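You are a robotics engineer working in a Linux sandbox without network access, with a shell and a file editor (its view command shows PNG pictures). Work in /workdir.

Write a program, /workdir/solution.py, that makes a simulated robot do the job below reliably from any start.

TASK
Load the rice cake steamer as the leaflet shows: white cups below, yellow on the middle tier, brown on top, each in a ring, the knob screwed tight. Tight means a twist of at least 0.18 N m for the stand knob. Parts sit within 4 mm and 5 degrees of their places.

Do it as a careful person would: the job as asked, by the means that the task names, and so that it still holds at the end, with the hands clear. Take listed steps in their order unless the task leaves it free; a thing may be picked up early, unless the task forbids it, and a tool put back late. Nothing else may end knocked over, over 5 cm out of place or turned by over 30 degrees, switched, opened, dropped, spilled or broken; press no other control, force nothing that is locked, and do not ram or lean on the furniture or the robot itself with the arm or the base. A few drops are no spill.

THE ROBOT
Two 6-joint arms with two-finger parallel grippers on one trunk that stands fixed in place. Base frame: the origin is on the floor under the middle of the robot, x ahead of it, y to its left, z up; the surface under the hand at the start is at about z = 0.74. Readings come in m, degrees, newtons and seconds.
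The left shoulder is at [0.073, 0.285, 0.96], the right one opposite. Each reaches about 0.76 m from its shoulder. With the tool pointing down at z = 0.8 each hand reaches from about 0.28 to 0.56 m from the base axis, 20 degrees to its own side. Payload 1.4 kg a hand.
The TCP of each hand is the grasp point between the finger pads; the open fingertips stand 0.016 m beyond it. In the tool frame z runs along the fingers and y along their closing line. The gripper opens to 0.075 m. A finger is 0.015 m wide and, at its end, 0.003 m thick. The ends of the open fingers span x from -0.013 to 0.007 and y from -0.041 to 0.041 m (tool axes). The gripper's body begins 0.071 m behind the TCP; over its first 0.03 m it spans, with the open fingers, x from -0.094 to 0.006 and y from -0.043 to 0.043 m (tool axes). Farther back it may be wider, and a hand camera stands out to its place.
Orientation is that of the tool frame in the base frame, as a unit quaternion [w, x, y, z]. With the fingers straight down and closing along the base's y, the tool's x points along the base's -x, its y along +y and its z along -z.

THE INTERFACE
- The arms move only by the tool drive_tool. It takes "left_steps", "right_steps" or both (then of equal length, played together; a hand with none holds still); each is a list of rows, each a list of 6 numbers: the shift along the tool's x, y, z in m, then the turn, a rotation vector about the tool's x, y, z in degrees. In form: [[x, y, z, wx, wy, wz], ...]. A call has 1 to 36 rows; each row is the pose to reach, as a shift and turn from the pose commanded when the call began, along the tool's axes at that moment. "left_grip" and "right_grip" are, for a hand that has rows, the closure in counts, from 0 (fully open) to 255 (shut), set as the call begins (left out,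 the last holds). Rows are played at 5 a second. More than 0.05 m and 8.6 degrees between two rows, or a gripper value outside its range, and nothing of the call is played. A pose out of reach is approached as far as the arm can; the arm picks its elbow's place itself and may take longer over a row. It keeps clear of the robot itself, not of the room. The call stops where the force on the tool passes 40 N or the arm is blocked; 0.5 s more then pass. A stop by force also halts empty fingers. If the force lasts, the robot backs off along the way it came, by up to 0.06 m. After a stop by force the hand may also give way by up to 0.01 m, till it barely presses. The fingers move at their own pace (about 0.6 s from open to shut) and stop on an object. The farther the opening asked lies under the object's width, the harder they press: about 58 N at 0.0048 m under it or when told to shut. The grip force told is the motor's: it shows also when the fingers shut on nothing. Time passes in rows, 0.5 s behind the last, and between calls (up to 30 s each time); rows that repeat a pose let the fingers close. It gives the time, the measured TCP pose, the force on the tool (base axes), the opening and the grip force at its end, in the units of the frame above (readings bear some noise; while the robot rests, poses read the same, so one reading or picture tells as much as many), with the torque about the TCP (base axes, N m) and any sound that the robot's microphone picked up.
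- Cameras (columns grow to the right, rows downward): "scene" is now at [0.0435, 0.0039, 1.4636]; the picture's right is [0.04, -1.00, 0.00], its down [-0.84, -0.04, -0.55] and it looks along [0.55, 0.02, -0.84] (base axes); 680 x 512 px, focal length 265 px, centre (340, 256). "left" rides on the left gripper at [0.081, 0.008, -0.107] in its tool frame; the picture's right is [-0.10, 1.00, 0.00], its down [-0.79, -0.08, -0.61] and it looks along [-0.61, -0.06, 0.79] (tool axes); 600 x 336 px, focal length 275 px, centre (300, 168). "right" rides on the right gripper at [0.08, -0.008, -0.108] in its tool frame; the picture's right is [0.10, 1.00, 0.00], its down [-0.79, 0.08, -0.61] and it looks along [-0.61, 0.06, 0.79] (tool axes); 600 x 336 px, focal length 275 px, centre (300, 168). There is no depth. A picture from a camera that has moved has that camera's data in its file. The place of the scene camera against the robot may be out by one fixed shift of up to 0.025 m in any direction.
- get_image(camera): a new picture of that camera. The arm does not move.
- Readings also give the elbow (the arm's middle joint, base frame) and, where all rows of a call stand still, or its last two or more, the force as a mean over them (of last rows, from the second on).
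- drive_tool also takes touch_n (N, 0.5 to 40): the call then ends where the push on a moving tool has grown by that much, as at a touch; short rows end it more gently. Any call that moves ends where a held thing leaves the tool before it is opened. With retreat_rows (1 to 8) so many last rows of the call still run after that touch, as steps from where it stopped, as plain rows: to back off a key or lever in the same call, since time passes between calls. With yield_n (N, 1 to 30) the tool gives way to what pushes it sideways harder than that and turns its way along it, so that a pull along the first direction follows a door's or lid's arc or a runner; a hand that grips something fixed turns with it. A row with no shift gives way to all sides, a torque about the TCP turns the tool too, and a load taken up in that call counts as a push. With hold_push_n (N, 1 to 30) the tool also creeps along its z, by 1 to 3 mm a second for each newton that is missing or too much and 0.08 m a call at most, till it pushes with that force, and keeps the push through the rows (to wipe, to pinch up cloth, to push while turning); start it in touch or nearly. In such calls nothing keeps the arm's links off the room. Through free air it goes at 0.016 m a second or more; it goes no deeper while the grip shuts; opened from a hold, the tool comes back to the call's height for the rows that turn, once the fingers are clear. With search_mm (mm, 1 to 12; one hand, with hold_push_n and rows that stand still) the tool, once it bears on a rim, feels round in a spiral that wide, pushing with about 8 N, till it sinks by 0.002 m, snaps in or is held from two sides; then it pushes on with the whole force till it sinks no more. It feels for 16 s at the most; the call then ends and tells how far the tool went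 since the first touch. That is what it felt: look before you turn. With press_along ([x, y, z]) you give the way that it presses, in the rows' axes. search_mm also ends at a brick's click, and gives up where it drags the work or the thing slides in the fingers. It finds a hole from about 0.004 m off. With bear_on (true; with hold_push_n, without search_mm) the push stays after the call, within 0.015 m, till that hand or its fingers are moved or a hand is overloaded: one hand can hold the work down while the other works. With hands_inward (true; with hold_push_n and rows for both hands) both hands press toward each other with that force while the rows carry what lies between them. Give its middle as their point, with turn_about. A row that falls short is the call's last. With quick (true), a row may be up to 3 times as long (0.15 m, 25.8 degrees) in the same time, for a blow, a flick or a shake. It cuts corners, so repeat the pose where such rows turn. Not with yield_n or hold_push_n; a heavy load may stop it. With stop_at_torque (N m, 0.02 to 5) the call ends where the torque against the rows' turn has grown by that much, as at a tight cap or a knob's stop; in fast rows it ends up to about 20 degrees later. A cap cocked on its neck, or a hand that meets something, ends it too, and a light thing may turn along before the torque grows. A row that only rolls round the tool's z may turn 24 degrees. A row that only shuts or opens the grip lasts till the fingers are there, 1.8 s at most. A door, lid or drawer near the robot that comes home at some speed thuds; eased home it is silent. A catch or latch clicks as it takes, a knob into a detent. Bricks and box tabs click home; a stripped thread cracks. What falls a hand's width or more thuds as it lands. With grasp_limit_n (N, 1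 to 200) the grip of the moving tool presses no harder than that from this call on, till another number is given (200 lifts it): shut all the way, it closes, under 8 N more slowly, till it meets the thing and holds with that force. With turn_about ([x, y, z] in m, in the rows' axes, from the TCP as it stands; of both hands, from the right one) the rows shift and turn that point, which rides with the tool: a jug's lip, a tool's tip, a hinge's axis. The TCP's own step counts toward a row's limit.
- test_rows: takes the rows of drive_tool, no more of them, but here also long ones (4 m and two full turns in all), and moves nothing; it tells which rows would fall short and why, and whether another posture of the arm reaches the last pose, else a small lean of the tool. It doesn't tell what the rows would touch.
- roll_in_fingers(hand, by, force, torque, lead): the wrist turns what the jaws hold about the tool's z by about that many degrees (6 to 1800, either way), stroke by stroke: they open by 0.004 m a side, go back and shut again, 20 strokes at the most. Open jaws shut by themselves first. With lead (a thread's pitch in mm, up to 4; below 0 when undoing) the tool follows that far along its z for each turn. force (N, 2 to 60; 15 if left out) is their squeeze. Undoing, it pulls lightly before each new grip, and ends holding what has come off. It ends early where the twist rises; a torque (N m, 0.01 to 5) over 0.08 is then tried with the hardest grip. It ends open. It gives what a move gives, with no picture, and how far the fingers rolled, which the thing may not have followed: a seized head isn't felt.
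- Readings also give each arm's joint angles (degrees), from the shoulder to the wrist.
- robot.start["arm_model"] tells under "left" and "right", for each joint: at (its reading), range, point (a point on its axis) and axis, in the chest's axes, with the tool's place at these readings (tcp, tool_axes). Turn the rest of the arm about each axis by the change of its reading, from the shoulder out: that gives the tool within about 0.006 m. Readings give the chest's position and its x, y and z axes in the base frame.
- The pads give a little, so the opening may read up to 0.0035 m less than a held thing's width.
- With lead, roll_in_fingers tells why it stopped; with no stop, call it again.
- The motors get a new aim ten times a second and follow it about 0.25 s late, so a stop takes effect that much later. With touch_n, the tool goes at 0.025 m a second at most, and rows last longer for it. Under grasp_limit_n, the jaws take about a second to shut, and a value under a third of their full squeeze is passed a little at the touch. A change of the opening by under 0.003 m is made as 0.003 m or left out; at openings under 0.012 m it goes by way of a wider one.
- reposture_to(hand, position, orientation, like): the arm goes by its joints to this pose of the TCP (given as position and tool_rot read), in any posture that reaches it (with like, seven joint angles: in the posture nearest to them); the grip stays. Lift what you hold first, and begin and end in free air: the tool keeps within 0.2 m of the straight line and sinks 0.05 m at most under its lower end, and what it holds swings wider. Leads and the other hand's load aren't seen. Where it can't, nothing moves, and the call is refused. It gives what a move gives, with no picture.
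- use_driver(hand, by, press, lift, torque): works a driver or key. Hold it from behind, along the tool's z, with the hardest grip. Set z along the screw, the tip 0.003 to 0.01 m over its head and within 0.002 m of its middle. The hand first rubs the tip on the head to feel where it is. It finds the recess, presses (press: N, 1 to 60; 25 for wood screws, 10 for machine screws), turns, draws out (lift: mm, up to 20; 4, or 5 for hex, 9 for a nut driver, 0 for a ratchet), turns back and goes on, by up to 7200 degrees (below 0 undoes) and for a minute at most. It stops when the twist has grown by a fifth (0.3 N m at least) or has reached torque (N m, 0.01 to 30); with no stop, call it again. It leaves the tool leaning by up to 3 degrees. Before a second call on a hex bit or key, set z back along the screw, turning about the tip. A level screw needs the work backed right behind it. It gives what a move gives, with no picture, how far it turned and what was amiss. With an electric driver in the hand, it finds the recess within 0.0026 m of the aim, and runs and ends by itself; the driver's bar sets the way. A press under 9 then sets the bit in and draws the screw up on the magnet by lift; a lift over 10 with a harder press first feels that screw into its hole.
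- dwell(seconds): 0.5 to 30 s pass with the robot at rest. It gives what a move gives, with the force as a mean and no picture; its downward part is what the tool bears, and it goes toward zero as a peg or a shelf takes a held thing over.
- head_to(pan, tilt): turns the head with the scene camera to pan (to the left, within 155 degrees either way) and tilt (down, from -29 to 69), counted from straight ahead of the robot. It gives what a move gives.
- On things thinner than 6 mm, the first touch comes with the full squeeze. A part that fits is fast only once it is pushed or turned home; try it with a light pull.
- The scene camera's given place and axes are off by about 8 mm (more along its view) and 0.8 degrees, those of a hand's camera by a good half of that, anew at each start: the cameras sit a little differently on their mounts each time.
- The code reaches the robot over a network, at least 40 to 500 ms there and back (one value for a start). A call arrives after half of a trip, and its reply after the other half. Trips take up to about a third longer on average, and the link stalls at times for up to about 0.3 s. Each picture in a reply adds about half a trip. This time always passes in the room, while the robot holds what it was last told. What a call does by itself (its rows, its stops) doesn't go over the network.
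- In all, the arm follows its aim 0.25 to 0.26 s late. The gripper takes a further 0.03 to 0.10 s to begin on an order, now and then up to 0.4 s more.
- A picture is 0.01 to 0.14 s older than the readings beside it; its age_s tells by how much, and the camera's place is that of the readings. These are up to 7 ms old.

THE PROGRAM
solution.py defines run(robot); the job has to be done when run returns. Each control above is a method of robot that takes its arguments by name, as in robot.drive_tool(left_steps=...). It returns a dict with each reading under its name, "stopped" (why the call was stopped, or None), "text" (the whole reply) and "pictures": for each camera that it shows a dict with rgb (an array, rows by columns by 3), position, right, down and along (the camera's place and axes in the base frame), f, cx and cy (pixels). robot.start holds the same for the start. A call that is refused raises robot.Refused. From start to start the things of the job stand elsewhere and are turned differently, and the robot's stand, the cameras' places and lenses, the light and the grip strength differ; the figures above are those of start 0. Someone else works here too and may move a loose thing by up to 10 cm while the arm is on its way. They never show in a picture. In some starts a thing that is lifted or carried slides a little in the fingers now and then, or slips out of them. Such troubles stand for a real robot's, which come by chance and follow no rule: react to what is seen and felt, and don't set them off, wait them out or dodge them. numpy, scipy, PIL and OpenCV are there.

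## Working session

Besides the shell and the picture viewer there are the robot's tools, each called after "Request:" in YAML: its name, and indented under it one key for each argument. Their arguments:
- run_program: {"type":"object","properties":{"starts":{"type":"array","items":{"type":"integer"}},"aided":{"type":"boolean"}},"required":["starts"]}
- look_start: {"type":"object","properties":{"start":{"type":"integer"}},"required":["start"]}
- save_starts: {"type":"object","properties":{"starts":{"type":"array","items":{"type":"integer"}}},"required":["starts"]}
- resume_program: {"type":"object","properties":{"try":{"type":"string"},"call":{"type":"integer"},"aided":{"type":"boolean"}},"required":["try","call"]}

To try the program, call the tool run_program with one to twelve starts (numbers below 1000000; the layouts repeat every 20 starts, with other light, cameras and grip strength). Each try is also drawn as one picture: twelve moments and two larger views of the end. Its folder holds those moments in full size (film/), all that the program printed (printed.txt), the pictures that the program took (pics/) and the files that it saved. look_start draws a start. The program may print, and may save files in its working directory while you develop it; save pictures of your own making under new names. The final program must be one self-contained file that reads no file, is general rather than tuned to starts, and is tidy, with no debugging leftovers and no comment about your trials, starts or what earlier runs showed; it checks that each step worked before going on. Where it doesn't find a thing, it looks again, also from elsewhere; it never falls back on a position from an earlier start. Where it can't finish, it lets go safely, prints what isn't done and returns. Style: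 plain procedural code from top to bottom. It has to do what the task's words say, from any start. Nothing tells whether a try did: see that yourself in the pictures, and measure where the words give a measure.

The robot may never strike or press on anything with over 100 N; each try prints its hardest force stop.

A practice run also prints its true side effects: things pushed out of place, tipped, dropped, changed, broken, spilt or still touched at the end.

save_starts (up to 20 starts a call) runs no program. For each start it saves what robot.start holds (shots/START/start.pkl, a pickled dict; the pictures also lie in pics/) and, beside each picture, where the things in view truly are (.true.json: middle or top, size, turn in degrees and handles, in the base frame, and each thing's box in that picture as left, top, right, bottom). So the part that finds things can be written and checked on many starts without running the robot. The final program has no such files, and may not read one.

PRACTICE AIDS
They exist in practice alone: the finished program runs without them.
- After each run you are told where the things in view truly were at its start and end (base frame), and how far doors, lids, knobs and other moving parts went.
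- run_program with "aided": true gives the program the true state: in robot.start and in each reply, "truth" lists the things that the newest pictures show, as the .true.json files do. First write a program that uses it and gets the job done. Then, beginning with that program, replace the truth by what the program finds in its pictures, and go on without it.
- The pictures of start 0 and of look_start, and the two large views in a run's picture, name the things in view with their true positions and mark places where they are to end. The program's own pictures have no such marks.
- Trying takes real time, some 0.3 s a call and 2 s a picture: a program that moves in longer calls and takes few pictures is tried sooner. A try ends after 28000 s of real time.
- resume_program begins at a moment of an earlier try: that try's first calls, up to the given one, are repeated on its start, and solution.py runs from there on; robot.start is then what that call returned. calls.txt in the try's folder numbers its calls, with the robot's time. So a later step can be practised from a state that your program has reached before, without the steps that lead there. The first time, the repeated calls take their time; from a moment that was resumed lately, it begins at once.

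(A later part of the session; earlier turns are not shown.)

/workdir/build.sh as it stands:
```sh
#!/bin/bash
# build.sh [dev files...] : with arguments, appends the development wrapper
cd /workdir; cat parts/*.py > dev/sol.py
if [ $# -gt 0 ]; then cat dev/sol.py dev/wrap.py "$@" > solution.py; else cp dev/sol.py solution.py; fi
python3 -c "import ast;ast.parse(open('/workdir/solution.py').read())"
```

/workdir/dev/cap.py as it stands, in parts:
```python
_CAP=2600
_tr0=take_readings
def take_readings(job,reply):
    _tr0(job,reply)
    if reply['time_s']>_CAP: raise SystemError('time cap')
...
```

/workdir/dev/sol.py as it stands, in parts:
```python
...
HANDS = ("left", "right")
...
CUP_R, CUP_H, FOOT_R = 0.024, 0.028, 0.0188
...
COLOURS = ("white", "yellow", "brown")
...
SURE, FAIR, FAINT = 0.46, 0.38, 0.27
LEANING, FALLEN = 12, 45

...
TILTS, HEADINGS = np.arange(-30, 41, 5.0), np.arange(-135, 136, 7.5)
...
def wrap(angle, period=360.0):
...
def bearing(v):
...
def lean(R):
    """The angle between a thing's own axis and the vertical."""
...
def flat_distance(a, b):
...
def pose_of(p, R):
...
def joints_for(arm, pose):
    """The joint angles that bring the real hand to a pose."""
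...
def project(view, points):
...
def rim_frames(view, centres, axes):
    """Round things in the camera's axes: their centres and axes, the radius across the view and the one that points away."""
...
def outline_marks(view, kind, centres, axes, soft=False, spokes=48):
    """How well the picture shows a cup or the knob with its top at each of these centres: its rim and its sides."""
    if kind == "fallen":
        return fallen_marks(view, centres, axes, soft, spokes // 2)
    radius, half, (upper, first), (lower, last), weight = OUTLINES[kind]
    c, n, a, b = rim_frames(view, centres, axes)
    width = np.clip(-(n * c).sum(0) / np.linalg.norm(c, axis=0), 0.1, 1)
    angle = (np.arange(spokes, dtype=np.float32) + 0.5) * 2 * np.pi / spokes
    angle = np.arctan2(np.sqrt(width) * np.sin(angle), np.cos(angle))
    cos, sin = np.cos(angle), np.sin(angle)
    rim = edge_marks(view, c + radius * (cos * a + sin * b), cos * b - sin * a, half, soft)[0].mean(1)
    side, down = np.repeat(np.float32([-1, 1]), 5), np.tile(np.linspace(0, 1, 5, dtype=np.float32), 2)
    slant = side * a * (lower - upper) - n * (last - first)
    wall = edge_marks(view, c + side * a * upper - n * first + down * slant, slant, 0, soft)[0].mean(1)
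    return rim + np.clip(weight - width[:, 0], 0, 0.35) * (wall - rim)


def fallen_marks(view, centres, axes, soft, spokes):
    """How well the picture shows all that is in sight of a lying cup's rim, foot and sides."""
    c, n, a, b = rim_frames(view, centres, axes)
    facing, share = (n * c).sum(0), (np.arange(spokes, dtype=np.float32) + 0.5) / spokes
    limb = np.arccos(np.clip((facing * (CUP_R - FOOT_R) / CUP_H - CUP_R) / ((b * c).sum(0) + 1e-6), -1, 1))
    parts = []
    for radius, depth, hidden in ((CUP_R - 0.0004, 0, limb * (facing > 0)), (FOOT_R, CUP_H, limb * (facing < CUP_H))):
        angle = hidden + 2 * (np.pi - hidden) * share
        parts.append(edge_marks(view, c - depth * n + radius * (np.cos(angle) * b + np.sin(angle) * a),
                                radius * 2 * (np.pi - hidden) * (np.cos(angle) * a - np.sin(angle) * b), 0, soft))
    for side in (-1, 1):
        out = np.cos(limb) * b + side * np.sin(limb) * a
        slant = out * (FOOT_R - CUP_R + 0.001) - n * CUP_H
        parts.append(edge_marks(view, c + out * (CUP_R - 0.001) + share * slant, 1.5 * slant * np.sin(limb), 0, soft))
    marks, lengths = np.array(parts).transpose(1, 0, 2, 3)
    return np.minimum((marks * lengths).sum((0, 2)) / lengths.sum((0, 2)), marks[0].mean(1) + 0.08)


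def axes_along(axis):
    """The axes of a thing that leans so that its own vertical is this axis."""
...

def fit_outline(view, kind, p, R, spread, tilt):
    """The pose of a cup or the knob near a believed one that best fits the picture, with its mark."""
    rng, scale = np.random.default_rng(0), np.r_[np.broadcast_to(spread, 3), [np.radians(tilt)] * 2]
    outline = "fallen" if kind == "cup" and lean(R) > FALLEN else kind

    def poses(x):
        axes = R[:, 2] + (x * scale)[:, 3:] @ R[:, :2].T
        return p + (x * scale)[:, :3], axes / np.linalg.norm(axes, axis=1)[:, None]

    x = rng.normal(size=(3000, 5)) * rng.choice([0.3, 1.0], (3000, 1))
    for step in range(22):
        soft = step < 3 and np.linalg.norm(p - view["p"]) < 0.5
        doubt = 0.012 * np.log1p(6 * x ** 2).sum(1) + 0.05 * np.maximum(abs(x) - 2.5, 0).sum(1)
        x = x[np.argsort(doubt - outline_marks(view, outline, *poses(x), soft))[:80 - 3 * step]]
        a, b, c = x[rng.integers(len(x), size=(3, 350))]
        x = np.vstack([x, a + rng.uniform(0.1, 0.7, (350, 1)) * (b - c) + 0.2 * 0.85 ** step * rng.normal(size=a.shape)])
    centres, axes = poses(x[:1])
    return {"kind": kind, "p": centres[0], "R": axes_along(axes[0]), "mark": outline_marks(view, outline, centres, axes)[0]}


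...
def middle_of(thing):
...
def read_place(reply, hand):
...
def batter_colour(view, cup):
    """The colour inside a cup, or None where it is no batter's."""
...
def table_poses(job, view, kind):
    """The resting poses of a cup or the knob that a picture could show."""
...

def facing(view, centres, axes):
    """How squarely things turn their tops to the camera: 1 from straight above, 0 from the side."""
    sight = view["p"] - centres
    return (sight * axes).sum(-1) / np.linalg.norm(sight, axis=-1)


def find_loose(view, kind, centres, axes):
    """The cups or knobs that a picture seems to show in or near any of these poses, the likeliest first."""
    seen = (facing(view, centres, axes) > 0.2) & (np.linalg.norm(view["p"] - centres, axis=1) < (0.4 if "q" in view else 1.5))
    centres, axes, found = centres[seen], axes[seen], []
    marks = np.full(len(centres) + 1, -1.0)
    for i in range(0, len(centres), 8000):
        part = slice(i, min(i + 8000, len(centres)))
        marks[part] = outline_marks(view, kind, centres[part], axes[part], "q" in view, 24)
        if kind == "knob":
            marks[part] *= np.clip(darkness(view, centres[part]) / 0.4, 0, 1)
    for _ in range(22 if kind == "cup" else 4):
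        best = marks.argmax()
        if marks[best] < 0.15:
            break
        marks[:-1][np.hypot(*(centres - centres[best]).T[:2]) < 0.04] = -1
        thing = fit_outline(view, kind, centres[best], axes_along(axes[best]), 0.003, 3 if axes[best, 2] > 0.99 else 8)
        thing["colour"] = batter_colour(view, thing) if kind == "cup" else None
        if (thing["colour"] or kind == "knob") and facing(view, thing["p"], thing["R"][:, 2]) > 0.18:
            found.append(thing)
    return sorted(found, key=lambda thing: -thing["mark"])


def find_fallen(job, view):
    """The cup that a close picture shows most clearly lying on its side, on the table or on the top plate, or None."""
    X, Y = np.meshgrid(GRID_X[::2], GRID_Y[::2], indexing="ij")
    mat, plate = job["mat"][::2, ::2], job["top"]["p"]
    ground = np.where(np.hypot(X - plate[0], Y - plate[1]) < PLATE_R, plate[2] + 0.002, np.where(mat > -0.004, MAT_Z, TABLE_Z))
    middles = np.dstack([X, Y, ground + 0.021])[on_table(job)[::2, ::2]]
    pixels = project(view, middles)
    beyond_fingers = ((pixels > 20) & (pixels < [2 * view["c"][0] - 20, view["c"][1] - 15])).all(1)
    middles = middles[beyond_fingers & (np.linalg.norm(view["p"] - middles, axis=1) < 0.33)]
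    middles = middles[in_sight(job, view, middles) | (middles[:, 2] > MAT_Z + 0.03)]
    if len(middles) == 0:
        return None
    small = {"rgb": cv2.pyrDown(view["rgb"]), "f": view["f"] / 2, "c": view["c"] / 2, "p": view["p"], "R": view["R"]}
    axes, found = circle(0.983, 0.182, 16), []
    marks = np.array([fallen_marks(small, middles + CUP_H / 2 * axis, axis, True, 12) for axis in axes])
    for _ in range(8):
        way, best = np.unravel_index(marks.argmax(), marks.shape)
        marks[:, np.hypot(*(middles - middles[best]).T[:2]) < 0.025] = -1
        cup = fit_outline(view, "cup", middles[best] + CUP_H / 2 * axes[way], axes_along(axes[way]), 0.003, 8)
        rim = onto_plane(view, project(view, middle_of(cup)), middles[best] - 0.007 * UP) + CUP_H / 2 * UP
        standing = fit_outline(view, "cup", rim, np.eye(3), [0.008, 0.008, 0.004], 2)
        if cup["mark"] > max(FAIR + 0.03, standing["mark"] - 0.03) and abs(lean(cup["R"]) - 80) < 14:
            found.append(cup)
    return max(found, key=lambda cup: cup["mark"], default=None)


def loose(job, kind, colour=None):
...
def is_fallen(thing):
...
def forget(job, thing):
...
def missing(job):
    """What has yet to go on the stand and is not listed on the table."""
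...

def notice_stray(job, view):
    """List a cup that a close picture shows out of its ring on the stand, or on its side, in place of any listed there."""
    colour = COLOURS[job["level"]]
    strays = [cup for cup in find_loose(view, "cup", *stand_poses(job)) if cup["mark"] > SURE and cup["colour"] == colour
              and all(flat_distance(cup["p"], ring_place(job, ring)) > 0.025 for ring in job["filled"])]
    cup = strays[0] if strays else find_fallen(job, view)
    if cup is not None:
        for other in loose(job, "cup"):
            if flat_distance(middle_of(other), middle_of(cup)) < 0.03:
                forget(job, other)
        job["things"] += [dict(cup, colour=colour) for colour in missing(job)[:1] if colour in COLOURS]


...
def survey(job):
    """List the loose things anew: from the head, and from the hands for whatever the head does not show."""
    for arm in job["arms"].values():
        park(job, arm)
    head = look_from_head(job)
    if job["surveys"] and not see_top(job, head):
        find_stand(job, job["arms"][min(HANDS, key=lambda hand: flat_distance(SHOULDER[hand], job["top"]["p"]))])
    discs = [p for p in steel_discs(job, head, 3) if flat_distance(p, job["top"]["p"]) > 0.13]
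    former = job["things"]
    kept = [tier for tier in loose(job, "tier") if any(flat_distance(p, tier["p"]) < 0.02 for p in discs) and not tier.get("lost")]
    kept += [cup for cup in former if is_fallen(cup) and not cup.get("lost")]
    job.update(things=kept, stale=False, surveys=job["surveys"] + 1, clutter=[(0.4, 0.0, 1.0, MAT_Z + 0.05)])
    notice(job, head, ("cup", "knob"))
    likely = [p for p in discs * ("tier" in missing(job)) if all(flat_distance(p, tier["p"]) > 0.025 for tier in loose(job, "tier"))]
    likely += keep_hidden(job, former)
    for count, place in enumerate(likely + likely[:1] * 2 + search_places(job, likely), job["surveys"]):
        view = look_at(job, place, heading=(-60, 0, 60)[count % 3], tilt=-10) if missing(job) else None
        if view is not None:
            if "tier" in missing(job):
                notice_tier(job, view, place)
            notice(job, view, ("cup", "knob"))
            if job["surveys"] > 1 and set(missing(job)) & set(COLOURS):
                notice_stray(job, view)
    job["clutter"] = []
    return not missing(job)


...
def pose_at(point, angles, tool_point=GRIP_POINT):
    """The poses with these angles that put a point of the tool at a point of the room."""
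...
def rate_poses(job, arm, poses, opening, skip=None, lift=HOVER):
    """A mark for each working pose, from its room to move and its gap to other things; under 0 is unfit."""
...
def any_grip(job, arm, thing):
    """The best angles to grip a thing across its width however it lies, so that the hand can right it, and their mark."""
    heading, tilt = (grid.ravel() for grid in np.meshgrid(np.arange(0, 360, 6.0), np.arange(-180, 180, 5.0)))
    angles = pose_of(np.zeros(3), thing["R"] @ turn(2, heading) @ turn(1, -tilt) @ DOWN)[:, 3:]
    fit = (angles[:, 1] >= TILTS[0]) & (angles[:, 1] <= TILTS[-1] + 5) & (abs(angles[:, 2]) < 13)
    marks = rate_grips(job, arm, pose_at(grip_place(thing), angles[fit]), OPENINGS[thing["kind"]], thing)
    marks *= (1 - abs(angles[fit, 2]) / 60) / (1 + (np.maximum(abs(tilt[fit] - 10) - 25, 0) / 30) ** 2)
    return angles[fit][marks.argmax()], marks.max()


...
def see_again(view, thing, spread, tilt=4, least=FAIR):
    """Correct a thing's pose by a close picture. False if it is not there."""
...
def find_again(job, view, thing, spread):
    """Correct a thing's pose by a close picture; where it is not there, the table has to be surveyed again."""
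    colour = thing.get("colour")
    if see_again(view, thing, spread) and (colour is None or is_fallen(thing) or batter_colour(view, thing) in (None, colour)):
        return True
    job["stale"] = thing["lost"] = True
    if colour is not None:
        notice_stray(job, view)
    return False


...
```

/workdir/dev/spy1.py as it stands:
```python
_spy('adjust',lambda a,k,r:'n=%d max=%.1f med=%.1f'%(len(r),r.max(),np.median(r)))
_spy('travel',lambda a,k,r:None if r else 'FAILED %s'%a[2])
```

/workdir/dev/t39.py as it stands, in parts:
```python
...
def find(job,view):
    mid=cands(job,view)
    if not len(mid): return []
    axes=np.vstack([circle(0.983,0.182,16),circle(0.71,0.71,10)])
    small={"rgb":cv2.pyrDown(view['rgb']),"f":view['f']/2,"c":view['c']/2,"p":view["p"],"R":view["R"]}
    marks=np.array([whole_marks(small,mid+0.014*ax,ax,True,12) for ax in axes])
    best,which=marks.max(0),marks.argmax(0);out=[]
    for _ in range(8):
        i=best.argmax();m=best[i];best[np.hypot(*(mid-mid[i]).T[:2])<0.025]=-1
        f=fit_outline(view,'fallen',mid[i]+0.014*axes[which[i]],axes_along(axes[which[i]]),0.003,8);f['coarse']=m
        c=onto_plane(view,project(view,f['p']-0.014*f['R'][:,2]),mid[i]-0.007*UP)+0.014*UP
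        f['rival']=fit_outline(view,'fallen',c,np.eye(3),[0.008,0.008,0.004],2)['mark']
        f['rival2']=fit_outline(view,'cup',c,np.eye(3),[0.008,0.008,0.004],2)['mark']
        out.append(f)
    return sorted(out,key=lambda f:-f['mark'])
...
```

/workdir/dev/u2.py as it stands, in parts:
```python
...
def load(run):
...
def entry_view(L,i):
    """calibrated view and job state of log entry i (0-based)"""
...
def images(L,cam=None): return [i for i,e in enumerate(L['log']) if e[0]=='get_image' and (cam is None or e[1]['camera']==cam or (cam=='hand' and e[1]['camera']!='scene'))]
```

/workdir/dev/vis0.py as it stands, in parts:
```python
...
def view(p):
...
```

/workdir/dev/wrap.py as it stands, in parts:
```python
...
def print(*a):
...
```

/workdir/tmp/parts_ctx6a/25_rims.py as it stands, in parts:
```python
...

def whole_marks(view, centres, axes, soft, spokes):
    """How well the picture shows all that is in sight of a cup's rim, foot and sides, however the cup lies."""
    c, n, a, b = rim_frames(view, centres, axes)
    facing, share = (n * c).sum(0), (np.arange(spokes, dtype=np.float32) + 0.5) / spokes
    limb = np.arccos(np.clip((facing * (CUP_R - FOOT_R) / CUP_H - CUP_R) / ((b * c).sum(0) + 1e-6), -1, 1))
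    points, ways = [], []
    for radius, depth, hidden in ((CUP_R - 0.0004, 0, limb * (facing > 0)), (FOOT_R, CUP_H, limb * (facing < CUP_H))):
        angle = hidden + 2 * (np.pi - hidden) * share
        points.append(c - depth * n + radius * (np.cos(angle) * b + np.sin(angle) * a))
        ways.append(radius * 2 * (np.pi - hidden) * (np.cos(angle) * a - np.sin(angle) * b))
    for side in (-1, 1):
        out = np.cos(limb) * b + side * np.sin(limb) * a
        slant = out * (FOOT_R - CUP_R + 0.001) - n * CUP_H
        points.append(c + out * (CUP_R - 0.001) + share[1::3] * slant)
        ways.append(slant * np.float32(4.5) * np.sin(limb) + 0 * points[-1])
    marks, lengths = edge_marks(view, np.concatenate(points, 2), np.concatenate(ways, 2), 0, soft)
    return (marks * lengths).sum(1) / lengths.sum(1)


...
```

View /workdir/tmp/a.png

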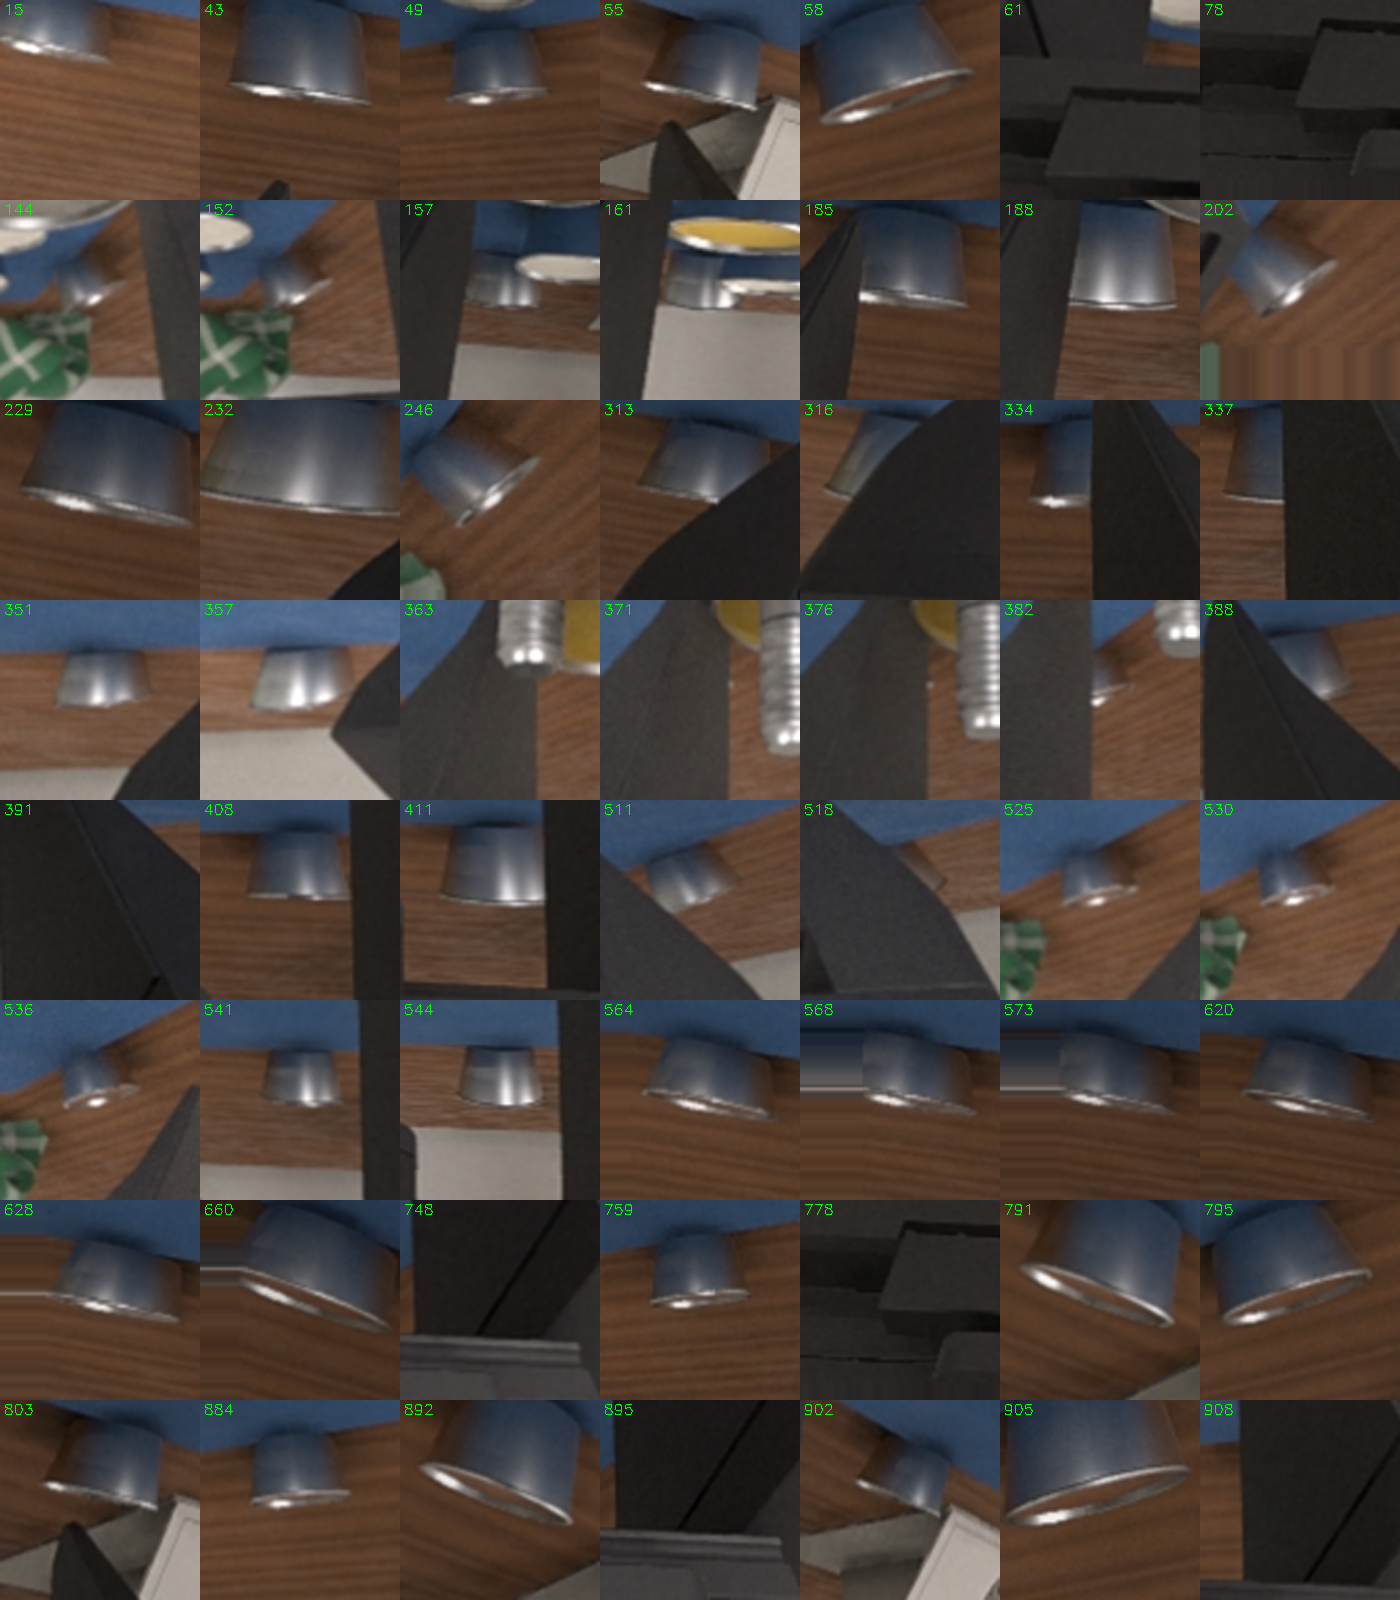

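```bash
cd /workdir/dev; cat > t52.py <<'E'
from u2 import *
import sol
L=load('034_start75')
P=np.array([0.685,-0.271,0.773])
ax=np.array([0.42,0,0.906])
for i in [43,49,55,58,185,188,229,232,334,408,411,660,759,791,795,803,884,892,902,905,61,78,748,778,895]:
    v,job=entry_view(L,i)
    d=np.linalg.norm(v['p']-P)
    sol.FALLEN=45;c=fit_outline(v,'cup',P,axes_along(ax),0.005,8)
    sol.FALLEN=0;f=fit_outline(v,'cup',P,axes_along(ax),0.005,8)
    print(i,'d %.2f'%d,'facing %.2f'%facing(v,P,ax),'| cup %.2f'%c['mark'],((c['p']-P)*1000).round(),round(lean(c['R'])),round(bearing(c['R'][:,2])),'| whole %.2f'%f['mark'],((f['p']-P)*1000).round(),round(lean(f['R'])),round(bearing(f['R'][:,2])))
sol.FALLEN=45
v,job=entry_view(L,660)
th=dict(kind='cup',p=P,R=axes_along(ax),colour='brown');job['things'].append(th);job['clutter']=[]
for h in HANDS: print(any_grip(job,job['arms'][h],th))
for t in (30,35,40,45,50):
    pose=pose_at(P,[2.6,t,0]);print(t,joints_for(job['arms']['right'],pose).round(),rate_poses(job,job['arms']['right'],pose[None],0.068,th))
E
python3 t52.py; cd ..; python3 - <<'E'
import json,glob
for d in sorted(glob.glob('/workdir/shots/*'),key=lambda s:int(s.split('/')[-1]))[:20]:
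    f=glob.glob(d+'/pics/*scene*.true.json')
    if not f: continue
    T=json.load(open(f[0]))
    T=T if isinstance(T,list) else T.get('things',T)
    c=[t for t in T if 'cup' in t['name']]
    far=max(c,key=lambda t:t['centre'][0])
    print(d.split('/')[-1],len(c),far['name'],far['centre'],far.get('tilt'),[(t['centre'],t.get('tilt')) for t in c if t.get('tilt',0)>3])
E
```

```text
43 d 0.25 facing 0.05 | cup 0.52 [ 6. -1. -4.] 28 1 | whole 0.49 [ 0. -1. -0.] 27 3
49 d 0.31 facing 0.10 | cup 0.42 [-0.  0.  7.] 29 -2 | whole 0.39 [ 1. -1. -0.] 25 -2
55 d 0.31 facing 0.06 | cup 0.45 [ 4. -1. -1.] 26 8 | whole 0.51 [ 2. -3. -2.] 28 1
58 d 0.28 facing 0.16 | cup 0.46 [ 2. -3.  0.] 23 0 | whole 0.50 [ 1. -3. -0.] 26 2
185 d 0.24 facing 0.08 | cup 0.33 [ 1. -1.  2.] 24 7 | whole 0.43 [ 1. -2.  1.] 25 6
188 d 0.21 facing -0.10 | cup 0.34 [-2. -7.  2.] 19 2 | whole 0.34 [ 1. -1. -0.] 27 1
229 d 0.25 facing 0.08 | cup 0.47 [12. -1. -3.] 29 -4 | whole 0.53 [11.  0. -2.] 25 5
232 d 0.22 facing -0.09 | cup 0.56 [ 7. -1. -1.] 21 9 | whole 0.48 [ 5. -0. -2.] 27 1
334 d 0.26 facing 0.09 | cup 0.26 [ 1. -2. -0.] 29 2 | whole 0.22 [1. 0. 2.] 25 -1
408 d 0.32 facing -0.00 | cup 0.34 [-1.  1. -0.] 25 -1 | whole 0.42 [ 1. -2.  0.] 24 4
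411 d 0.31 facing -0.13 | cup 0.39 [ 1. -3.  2.] 17 0 | whole 0.45 [ 0. -3.  0.] 23 3
660 d 0.36 facing 0.15 | cup 0.32 [ 4.  0. -2.] 24 5 | whole 0.45 [ 3.  1. -1.] 25 2
759 d 0.32 facing 0.11 | cup 0.40 [ 0. -0. 10.] 28 -12 | whole 0.36 [ 2. -0.  1.] 25 2
791 d 0.23 facing 0.13 | cup 0.46 [ 1. -2.  0.] 24 3 | whole 0.53 [ 2. -2.  0.] 25 2
795 d 0.28 facing 0.16 | cup 0.44 [ 2. -3. -1.] 24 4 | whole 0.48 [ 2. -4.  0.] 25 0
803 d 0.31 facing 0.06 | cup 0.48 [ 3. -1. -0.] 26 9 | whole 0.50 [ 1. -4.  0.] 26 9
884 d 0.32 facing 0.11 | cup 0.42 [ 1.  0. 11.] 29 -4 | whole 0.37 [ 2. -0.  1.] 25 3
892 d 0.23 facing 0.14 | cup 0.45 [ 1. -2. -0.] 24 4 | whole 0.51 [ 2. -2. -0.] 25 2
902 d 0.36 facing 0.06 | cup 0.45 [ 6.  0. -1.] 25 9 | whole 0.46 [ 3. -2.  0.] 25 9
905 d 0.21 facing 0.15 | cup 0.43 [ 1. -3. -0.] 24 4 | whole 0.55 [ 3. -3. -1.] 25 3
61 d 0.39 facing 0.10 | cup 0.40 [ 0. -1. -0.] 35 29 | whole 0.24 [-0. -5. -1.] 25 8
78 d 0.38 facing 0.19 | cup 0.35 [-0. -0. -1.] 34 29 | whole 0.14 [-1.  1.  0.] 27 39
748 d 0.36 facing 0.19 | cup 0.51 [-2. 12. -4.] 47 33 | whole 0.24 [ 0.  4. -1.] 44 28
778 d 0.38 facing 0.19 | cup 0.35 [ 7. -3. -1.] 33 29 | whole 0.44 [-4. 12.  0.] 35 52
895 d 0.36 facing 0.19 | cup 0.47 [  2. -12.  13.] 35 -41 | whole 0.26 [-0.  4. -2.] 45 28
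(array([163.0209, -26.4541,  11.0869]), np.float64(-3.1074198284495274))
(array([ 0.    , 44.9583,  0.    ]), np.float64(0.18239128653865935))
30 [ 3. 86. 14. 56. -0. -3.] [-9.]
35 [ 3. 87. 14. 50. -0. -3.] [-9.]
40 [ 3. 79. 31. 35. -0. -3.] [-9.]
45 [ 3. 72. 49. 20. -0. -3.] [1.]
50 [ 3. 68. 60.  8. -0. -3.] [1.]
0 12 yellow batter cup [0.598, -0.416, 0.764] 0 []
1 12 white batter cup [0.642, -0.144, 0.764] 0 []
2 12 yellow batter cup [0.472, -0.363, 0.764] 0 []
3 12 white batter cup [0.59, -0.172, 0.764] 0 []
4 12 yellow batter cup [0.493, -0.331, 0.764] 0 []
5 12 brown batter cup [0.611, -0.145, 0.76] 23 [([0.611, -0.145, 0.76], 23)]
6 12 brown batter cup [0.636, 0.047, 0.764] 0 []
7 12 white batter cup [0.492, -0.068, 0.764] 0 []
8 12 brown batter cup [0.58, -0.289, 0.759] 21 [([0.58, -0.289, 0.759], 21)]
9 12 brown batter cup [0.471, -0.078, 0.764] 0 []
10 12 brown batter cup [0.632, -0.282, 0.759] 20 [([0.632, -0.282, 0.759], 20)]
11 12 white batter cup [0.485, -0.224, 0.764] 0 []
12 12 white batter cup [0.559, 0.016, 0.764] 0 []
13 12 brown batter cup [0.542, -0.049, 0.764] 0 []
14 12 brown batter cup [0.599, 0.009, 0.764] 0 []
15 12 brown batter cup [0.679, -0.272, 0.76] 25 [([0.679, -0.272, 0.76], 25)]
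16 12 yellow batter cup [0.621, -0.278, 0.764] 0 []
17 12 brown batter cup [0.662, -0.065, 0.764] 0 []
18 12 white batter cup [0.55, -0.259, 0.764] 0 []
19 12 brown batter cup [0.634, -0.151, 0.754] 0 []
```

```bash
cd /workdir; cp -r parts tmp/parts_ctx7a; python3 - <<'E'
import sys
sys.path.insert(0,'/workdir/dev'); from ed import *
sub('00_head','LEANING, FALLEN = 12, 45','LEANING, FALLEN, SIDE_ON = 12, 45, 0.2')
sub('25_rims','''    if kind == "fallen":
        return fallen_marks(view, centres, axes, soft, spokes // 2)''','''    if kind == "whole":
        return whole_marks(view, centres, axes, soft, spokes // 2)''')
sub('25_rims','''def fallen_marks(view, centres, axes, soft, spokes):
    """How well the picture shows all that is in sight of a lying cup's rim, foot and sides."""
    c, n, a, b = rim_frames(view, centres, axes)
    facing, share =''','''def whole_marks(view, centres, axes, soft, spokes):
    """How well the picture shows all that is in sight of a cup's rim, foot and sides."""
    c, n, a, b = rim_frames(view, centres, axes)
    away, share =''')
sub('25_rims','np.clip((facing * (CUP_R - FOOT_R)','np.clip((away * (CUP_R - FOOT_R)')
sub('25_rims','limb * (facing > 0)), (FOOT_R, CUP_H, limb * (facing < CUP_H))','limb * (away > 0)), (FOOT_R, CUP_H, limb * (away < CUP_H))')
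sub('25_rims','''def fit_outline(view''','''def facing(view, centres, axes):
    """How squarely things turn their tops to the camera: 1 from straight above, 0 from the side."""
    sight = view["p"] - centres
    return (sight * axes).sum(-1) / np.linalg.norm(sight, axis=-1)


def shows_batter(view, p, R):
    """Whether a cup in this pose stands, and lets the camera look into it."""
    return lean(R) <= FALLEN and facing(view, p, R[:, 2]) > SIDE_ON - 0.02


def fit_outline(view''')
sub('25_rims','''    outline = "fallen" if kind == "cup" and lean(R) > FALLEN else kind''','''    outline = "whole" if kind == "cup" and not shows_batter(view, p, R) else kind''')
sub('55_find','''def facing(view, centres, axes):
    """How squarely things turn their tops to the camera: 1 from straight above, 0 from the side."""
    sight = view["p"] - centres
    return (sight * axes).sum(-1) / np.linalg.norm(sight, axis=-1)


''','')
sub('55_find','seen = (facing(view, centres, axes) > 0.2) &','seen = (facing(view, centres, axes) > SIDE_ON) &')
sub('55_find','''and facing(view, thing["p"], thing["R"][:, 2]) > 0.18:''','''and shows_batter(view, thing["p"], thing["R"]):''')
sub('55_find','''def find_fallen(job, view):''','''def beyond_fingers(view, points):
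    """Which points are close to a hand's camera, in the part of its picture that the hand does not cover."""
    pixels = project(view, points)
    inside = ((pixels > 20) & (pixels < [2 * view["c"][0] - 20, view["c"][1] - 15])).all(1)
    return inside & (np.linalg.norm(view["p"] - points, axis=1) < 0.33)


def find_leaning(job, view):
    """An unlisted cup that a close picture shows leaning away from the camera, its batter out of sight, or None."""
    centres, axes = table_poses(job, view, "cup")
    fit = beyond_fingers(view, centres) & (facing(view, centres, axes) < SIDE_ON + 0.05)
    for cup in loose(job, "cup"):
        fit &= np.hypot(*(centres - cup["p"]).T[:2]) > 0.04
    if not fit.any():
        return None
    best = np.flatnonzero(fit)[whole_marks(view, centres[fit], axes[fit], True, 12).argmax()]
    cup = fit_outline(view, "cup", centres[best], axes_along(axes[best]), 0.003, 8)
    return cup if cup["mark"] > SURE else None


def find_fallen(job, view):''')
sub('55_find','''    pixels = project(view, middles)
    beyond_fingers = ((pixels > 20) & (pixels < [2 * view["c"][0] - 20, view["c"][1] - 15])).all(1)
    middles = middles[beyond_fingers & (np.linalg.norm(view["p"] - middles, axis=1) < 0.33)]
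''','''    middles = middles[beyond_fingers(view, middles)]
''')
sub('55_find','fallen_marks(small','whole_marks(small')
sub('70_cups','''    if see_again(view, thing, spread) and (colour is None or is_fallen(thing) or batter_colour(view, thing) in (None, colour)):
        return True''','''    if see_again(view, thing, spread):
        if colour is None or not shows_batter(view, thing["p"], thing["R"]) or batter_colour(view, thing) in (None, colour):
            return True''')
sub('60_plan','(angles[:, 1] <= TILTS[-1] + 5)','(angles[:, 1] <= TILTS[-1] + 11)')
E
./build.sh dev/spy1.py dev/spy2.py dev/cap.py; cd dev; cat > t53.py <<'E'
from u2 import *
import sol
sol.SURE=0.3
for run in sys.argv[1:]:
    L=load(run)
    for i in images(L,'hand'):
        v,job=entry_view(L,i)
        arm=job['arms'][L['log'][i][1]['camera']]
        if job['surveys']==0 or arm['held'] is not None or not job['clutter']: continue
        c=find_leaning(job,v)
        if c: print(run,i,'%.2f'%c['mark'],c['p'].round(3),round(lean(c['R'])),round(bearing(c['R'][:,2])),'facing %.2f'%facing(v,c['p'],c['R'][:,2]),flush=True)
E
python3 t53.py 034_start75 & python3 t53.py 034_start68 034_start70 034_start77 034_start79 033_start60 033_start61 033_start62 033_start63 033_start64 033_start65 033_start66 033_start67 > /workdir/tmp/o.txt; wait; cat /workdir/tmp/o.txt
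```

```text
034_start75 43 0.49 [ 0.686 -0.272  0.772] 26 1 facing 0.04
034_start75 46 0.48 [ 0.684 -0.086  0.776] 33 -1 facing -0.00
034_start75 55 0.50 [ 0.686 -0.275  0.773] 25 6 facing 0.02
034_start75 58 0.46 [ 0.686 -0.274  0.773] 23 0 facing 0.19
034_start75 70 0.48 [0.686 0.12  0.771] 39 -1 facing -0.00
034_start75 115 0.33 [0.67  0.26  0.773] 31 0 facing 0.00
034_start75 118 0.37 [0.658 0.209 0.781] 33 1 facing -0.00
034_start75 634 0.46 [0.678 0.112 0.773] 35 -1 facing 0.00
034_start75 638 0.41 [0.68  0.191 0.775] 38 -1 facing -0.00
034_start75 641 0.47 [0.682 0.064 0.773] 38 0 facing 0.00
034_start75 646 0.45 [0.684 0.099 0.772] 38 -1 facing 0.00
034_start75 660 0.33 [ 0.67  -0.076  0.779] 34 8 facing -0.00
034_start75 664 0.45 [0.671 0.214 0.774] 29 -1 facing 0.00
034_start75 668 0.48 [ 0.687 -0.09   0.773] 33 0 facing 0.00
034_start75 767 0.47 [0.683 0.059 0.773] 39 -1 facing 0.00
034_start75 783 0.33 [0.678 0.14  0.771] 35 3 facing 0.01
034_start75 787 0.32 [0.64  0.281 0.773] 35 -3 facing 0.00
034_start75 791 0.46 [ 0.686 -0.273  0.773] 23 3 facing 0.15
034_start75 795 0.43 [ 0.687 -0.274  0.773] 23 4 facing 0.18
034_start75 799 0.45 [0.667 0.218 0.776] 29 0 facing 0.00
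034_start75 803 0.50 [ 0.686 -0.274  0.773] 25 9 facing 0.02
034_start75 816 0.30 [0.666 0.403 0.773] 28 -4 facing 0.08
034_start75 822 0.36 [0.673 0.15  0.773] 35 4 facing 0.00
034_start75 825 0.47 [0.682 0.06  0.773] 38 -1 facing 0.00
034_start75 892 0.46 [ 0.686 -0.273  0.773] 24 4 facing 0.14
034_start75 905 0.44 [ 0.688 -0.274  0.772] 24 4 facing 0.17
034_start70 482 0.40 [ 0.647 -0.058  0.774] 37 0 facing 0.00
034_start77 537 0.30 [ 0.687 -0.122  0.766] 36 3 facing -0.00
033_start65 131 0.42 [ 0.599 -0.297  0.773] 30 -72 facing 0.00
033_start65 159 0.42 [ 0.614 -0.144  0.773] 20 4 facing 0.19
033_start65 191 0.38 [0.596 0.354 0.766] 39 9 facing -0.00
```

```bash
cd /workdir/dev; cat > t54.py <<'E'
from u2 import *
import sol
sol.SURE=0.3
L=load('034_start75')
rec=[]
e0=sol.edge_marks
def em(*a):
    r=e0(*a);rec.append(r);return r
sol.edge_marks=em
for i in (43,55,58,791,795,803,892,905,46,70,634,641,646,664,668,767,799,825):
    v,job=entry_view(L,i)
    c=find_leaning(job,v)
    parts=[float(m[0].mean()) for m,l in rec[-4:]]
    print(i,'%.2f'%c['mark'],c['p'].round(3),round(lean(c['R'])),np.round(parts,2),'cup mark %.2f'%outline_marks(v,'cup',c['p'][None],c['R'][:,2][None])[0])
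    rec.clear()
E
python3 t54.py
```

```text
43 0.49 [ 0.686 -0.272  0.772] 26 [0.42 0.48 0.39 0.48] cup mark 0.37
55 0.50 [ 0.686 -0.275  0.773] 25 [0.46 0.36 0.54 0.4 ] cup mark 0.41
58 0.46 [ 0.686 -0.274  0.773] 23 [0.41 0.55 0.41 0.54] cup mark 0.46
791 0.46 [ 0.686 -0.273  0.773] 23 [0.41 0.56 0.41 0.56] cup mark 0.46
795 0.43 [ 0.687 -0.274  0.773] 23 [0.39 0.51 0.39 0.51] cup mark 0.43
803 0.50 [ 0.686 -0.274  0.773] 25 [0.46 0.36 0.6  0.37] cup mark 0.39
892 0.46 [ 0.686 -0.273  0.773] 24 [0.42 0.52 0.42 0.52] cup mark 0.46
905 0.44 [ 0.688 -0.274  0.772] 24 [0.39 0.53 0.39 0.53] cup mark 0.44
46 0.48 [ 0.684 -0.086  0.776] 33 [ 0.79 -0.09  0.79 -0.09] cup mark 0.48
70 0.48 [0.686 0.12  0.771] 39 [ 0.78 -0.08  0.78 -0.08] cup mark 0.48
634 0.46 [0.678 0.112 0.773] 35 [ 0.71 -0.    0.7   0.  ] cup mark 0.46
641 0.47 [0.682 0.064 0.773] 38 [ 0.81 -0.16  0.81 -0.16] cup mark 0.47
646 0.45 [0.684 0.099 0.772] 38 [ 0.77 -0.15  0.77 -0.15] cup mark 0.45
664 0.45 [0.671 0.214 0.774] 29 [ 0.84  0.27 -0.18 -0.  ] cup mark 0.18
668 0.48 [ 0.687 -0.09   0.773] 33 [ 0.79 -0.11  0.79 -0.11] cup mark 0.48
767 0.47 [0.683 0.059 0.773] 39 [ 0.8  -0.15  0.8  -0.15] cup mark 0.47
799 0.45 [0.667 0.218 0.776] 29 [ 0.77  0.37 -0.18 -0.  ] cup mark 0.19
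825 0.47 [0.682 0.06  0.773] 38 [ 0.79 -0.14  0.79 -0.14] cup mark 0.47
```

```bash
cd /workdir; python3 - <<'E'
import sys
sys.path.insert(0,'/workdir/dev'); from ed import *
sub('00_head','LEANING, FALLEN, SIDE_ON = 12, 45, 0.2','LEANING, FALLEN, SIDE_ON = 12, 45, 0.18')
sub('25_rims','''def whole_marks(view, centres, axes, soft, spokes):
    """How well the picture shows all that is in sight of a cup's rim, foot and sides."""''','''def whole_parts(view, centres, axes, soft, spokes):
    """Marks and lengths along all that is in sight of a cup's rim, its foot and its two sides."""''')
sub('25_rims','''    marks, lengths = np.array(parts).transpose(1, 0, 2, 3)
''','''    return np.array(parts).transpose(1, 0, 2, 3)


def whole_marks(view, centres, axes, soft, spokes):
    """How well the picture shows the whole outline of a cup in each of these poses."""
    marks, lengths = whole_parts(view, centres, axes, soft, spokes)
''')
sub('25_rims','> SIDE_ON - 0.02','> SIDE_ON')
sub('25_rims','def fit_outline(view, kind, p, R, spread, tilt):','def fit_outline(view, kind, p, R, spread, tilt, whole=False):')
sub('25_rims','''    outline = "whole" if kind == "cup" and not shows_batter(view, p, R) else kind''','''    outline = "whole" if whole or kind == "cup" and not shows_batter(view, p, R) else kind''')
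sub('55_find','''    fit = beyond_fingers(view, centres) & (facing(view, centres, axes) < SIDE_ON + 0.05)''','''    fit = beyond_fingers(view, centres) & (facing(view, centres, axes) < 2 * SIDE_ON) & (axes[:, 2] < 0.99)''')
sub('55_find','''    best = np.flatnonzero(fit)[whole_marks(view, centres[fit], axes[fit], True, 12).argmax()]
    cup = fit_outline(view, "cup", centres[best], axes_along(axes[best]), 0.003, 8)
    return cup if cup["mark"] > SURE else None
''','''    best = np.flatnonzero(fit)[whole_parts(view, centres[fit], axes[fit], True, 12)[0].mean(2).min(0).argmax()]
    cup = fit_outline(view, "cup", centres[best], axes_along(axes[best]), 0.003, 8, whole=True)
    weakest = whole_parts(view, cup["p"][None], cup["R"][None, :, 2], False, 24)[0].mean(2).min()
    return cup if cup["mark"] > FAIR and weakest > 0.2 else None
''')
E
./build.sh dev/spy1.py dev/spy2.py dev/cap.py; cd dev; cat > t53.py <<'E'
from u2 import *
import sol
for run in sys.argv[1:]:
    L=load(run)
    for i in images(L,'hand'):
        v,job=entry_view(L,i)
        arm=job['arms'][L['log'][i][1]['camera']]
        if job['surveys']==0 or arm['held'] is not None : continue
        c=find_leaning(job,v)
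        if c: print(run,i,bool(job['clutter']),'%.2f'%c['mark'],c['p'].round(3),round(lean(c['R'])),round(bearing(c['R'][:,2])),'facing %.2f'%facing(v,c['p'],c['R'][:,2]),whole_parts(v, c["p"][None], c["R"][None, :, 2], False, 24)[0].mean(2).ravel().round(2),flush=True)
E
python3 t53.py 034_start75 034_start68 034_start70 034_start77 034_start79 & python3 t53.py 033_start60 033_start61 033_start62 033_start63 033_start64 033_start65 033_start66 033_start67 > /workdir/tmp/o.txt; wait; cat /workdir/tmp/o.txt
```

```text
034_start75 43 True 0.49 [ 0.684 -0.272  0.773] 27 3 facing 0.02 [0.44 0.47 0.41 0.39]
034_start75 55 True 0.50 [ 0.686 -0.275  0.773] 25 6 facing 0.02 [0.46 0.36 0.54 0.4 ]
034_start75 58 True 0.50 [ 0.687 -0.274  0.773] 26 2 facing 0.14 [0.51 0.39 0.35 0.46]
034_start75 185 False 0.44 [ 0.69  -0.272  0.772] 25 7 facing 0.08 [0.36 0.4  0.52 0.33]
034_start75 229 False 0.52 [ 0.694 -0.27   0.772] 24 4 facing 0.09 [0.49 0.57 0.41 0.39]
034_start75 791 True 0.53 [ 0.687 -0.273  0.773] 25 2 facing 0.12 [0.54 0.42 0.54 0.33]
034_start75 795 True 0.49 [ 0.688 -0.275  0.772] 25 0 facing 0.15 [0.45 0.4  0.3  0.5 ]
034_start75 803 True 0.50 [ 0.684 -0.276  0.774] 25 9 facing 0.01 [0.46 0.37 0.59 0.35]
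034_start75 892 True 0.51 [ 0.687 -0.273  0.773] 25 3 facing 0.12 [0.51 0.44 0.55 0.28]
034_start75 905 True 0.54 [ 0.688 -0.274  0.773] 25 3 facing 0.14 [0.51 0.5  0.37 0.48]
034_start68 43 True 0.57 [ 0.589 -0.29   0.772] 20 1 facing 0.38 [0.65 0.47 0.61 0.37]
034_start70 482 True 0.51 [ 0.637 -0.282  0.772] 22 0 facing 0.31 [0.64 0.32 0.41 0.34]
034_start77 80 True 0.51 [ 0.67  -0.061  0.771] 2 32 facing 0.46 [0.69 0.32 0.27 0.4 ]
033_start65 43 True 0.51 [ 0.618 -0.145  0.772] 23 0 facing 0.30 [0.62 0.33 0.37 0.42]
033_start65 131 True 0.47 [ 0.617 -0.147  0.773] 23 0 facing 0.24 [0.58 0.21 0.34 0.41]
033_start65 146 True 0.48 [ 0.617 -0.148  0.772] 23 0 facing 0.25 [0.58 0.24 0.28 0.49]
033_start65 296 False 0.46 [ 0.62  -0.146  0.772] 18 -1 facing 0.05 [0.39 0.31 0.57 0.22]
033_start65 360 False 0.47 [ 0.615 -0.146  0.772] 22 -1 facing 0.21 [0.52 0.4  0.23 0.39]
```

```bash
cd /workdir; python3 - <<'E'
import sys
sys.path.insert(0,'/workdir/dev'); from ed import *
sub('55_find','''def notice_stray(job, view):
    """List a cup that a close picture shows out of its ring on the stand, or on its side, in place of any listed there."""
''','''def list_cup(job, cup):
    """List a cup, if one was found, as the next of those missing, in place of any listed there."""
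    if cup is not None:
        for other in loose(job, "cup"):
            if flat_distance(middle_of(other), middle_of(cup)) < 0.03:
                forget(job, other)
        job["things"] += [dict(cup, colour=colour) for colour in missing(job)[:1] if colour in COLOURS]


def notice_stray(job, view):
    """List a cup that a close picture shows out of its ring on the stand, or on its side."""
''')
sub('55_find','''    cup = strays[0] if strays else find_fallen(job, view)
    if cup is not None:
        for other in loose(job, "cup"):
            if flat_distance(middle_of(other), middle_of(cup)) < 0.03:
                forget(job, other)
        job["things"] += [dict(cup, colour=colour) for colour in missing(job)[:1] if colour in COLOURS]
''','''    list_cup(job, strays[0] if strays else find_fallen(job, view))
''')
sub('55_find','''            if job["surveys"] > 1 and set''','''            if set(missing(job)) & set(COLOURS):
                list_cup(job, find_leaning(job, view))
            if job["surveys"] > 1 and set''')
E
./build.sh dev/spy1.py dev/spy2.py dev/cap.py; cd dev; cat > t55.py <<'E'
from u2 import *
for run in sys.argv[1:]:
    L=load(run);log=L['log']
    i0=[i for i,e in enumerate(log) if 'stop_at_torque' in e[1]]
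    if not i0: continue
    hand='left' if 'left_steps' in log[i0[0]][1] else 'right'
    out=[]
    for i in i0:
        a=pose_of(*read_place(log[i-1][2],hand));b=pose_of(*read_place(log[i][2],hand))
        out.append('%.0f%s'%(wrap(a[3]-b[3]),'*(%.2f>%.2f)'%(log[i-1][2][hand+'_torque'][2],log[i][2][hand+'_torque'][2]) if log[i][2]['stopped'] else ''))
    print(run,hand,pose_of(*read_place(log[i0[0]-1][2],hand)).round(2),len(i0),' '.join(out), 't=%.0f'%(log[-1][2]['time_s']-log[i0[0]][2]['time_s']))
E
python3 t55.py $(ls ../runs | grep 034_)
```

```text
034_start68 left [ 0.41  0.05  0.92 30.89  8.64  0.71] 33 100 35 100 35 100 35 100 35 99 36 100 35 101 34 98 37 100 35 98 37 100 35 101 34 100 35 98 37 100 35 100 34 21*(0.00>-0.30) t=298
034_start69 right [  0.37   0.05   0.92 116.9   11.16   1.34] 32 3*(-0.01>-0.07) 100 35 100 35 100 35 98 37 100 35 100 35 100 35 99 36 101 34 98 36 100 35 100 35 100 35 101 34 100 35 98*(0.00>-0.03) t=377
034_start70 left [ 0.47  0.05  0.93 36.07 14.24 -3.81] 33 102 36 101 36 102 35 101 36 101 36 102 35 102 35 102 36 101 36 102 36 102 35 102 35 101 35 101 36 102 35 101 35 16*(0.04>-0.42) t=303
034_start71 left [ 0.38  0.06  0.92 29.56  9.81  1.21] 33 98 36 100 34 99 35 98 37 98 36 100 35 99 35 99 35 98 37 100 35 99 35 98 37 100 35 100 35 100 35 98 37 32*(-0.05>-0.28) t=292
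034_start72 left [ 0.46  0.25  0.92 58.38 10.06  5.31] 33 99 35 99 35 99 35 99 35 99 35 99 35 99 35 99 35 99 35 97 37 97 36 97 37 99 35 99 35 99 35 99 34 9*(0.01>-0.19) t=304
034_start73 left [ 0.42  0.09  0.92 43.36 12.46 -2.24] 32 100 36 100 36 98 37 99 37 99 37 5*(-0.03>-0.03) 99 37 99 37 99 36 94*(-0.02>-0.08) 101 35 99 37 13*(-0.06>-0.06) 4*(-0.07>-0.05) 92*(0.03>-0.05) 12*(0.05>-0.05) 101 35 99 37 99 23*(0.06>-0.24) t=467
034_start74 left [ 0.47  0.14  0.92 44.74 10.55  0.  ] 33 98 37 98 36 100 35 98 37 98 36 98 37 98 37 98 37 98 37 101 34 98 37 99 36 98 36 100 35 99 37 98 37 36*(-0.03>-0.41) t=284
034_start76 left [ 0.51  0.08  0.93 44.34 22.43 -5.59] 33 105 34 105 34 103 36 103 37 102 36 103 36 102 37 107 32 106 33 107 33 105 34 105 34 107 32 105 34 105 34 104 35 17*(0.06>-0.43) t=335
034_start77 left [ 0.51  0.09  0.92 44.22 21.7  -1.74] 29 100 36 30*(-0.01>-0.09) 28*(0.00>-0.04) 32*(-0.01>-0.07) 99 37 33*(-0.03>-0.03) 99 37 84*(0.02>-0.06) 106 29 25*(-0.02>-0.08) 79*(-0.02>-0.07) 32*(0.01>-0.03) 22*(-0.02>-0.06) 28*(0.00>-0.05) 91*(0.00>-0.03) 93*(0.00>-0.07) 22*(0.06>-0.08) 27*(-0.02>-0.06) 106 30 22*(-0.01>-0.04) 105 30 106 27*(0.11>-0.16) t=713
034_start78 left [ 0.46  0.04  0.91 33.56  9.43 -0.93] 35 4*(-0.01>-0.04) 101 35 101 34 101 34 33*(0.01>-0.05) 102 34 2*(0.04>-0.07) 4*(0.06>-0.06) 93*(0.01>-0.09) 2*(0.03>-0.03) 11*(0.00>-0.04) 2*(-0.01>-0.08) 100 35 101 34 98*(0.05>-0.06) 101 34 5*(0.05>-0.06) 3*(0.04>-0.04) 101 35 101 35 5*(-0.01>-0.03) 2*(-0.02>-0.05) 2*(0.00>-0.06) 6*(0.03>-0.04) 2*(0.01>-0.06) 28*(0.08>-0.18) t=798
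034_start79 left [ 0.53  0.14  0.92 49.53 20.41 -2.84] 32 102 33 103 33 102 34 56*(0.02>-0.08) 103 32 101 34 31*(-0.03>-0.08) 101 35 101 35 102 34 102 34 101 35 101 35 102 34 101 35 101 35 25*(0.02>-0.05) 45*(-0.01>-0.12) t=443
```

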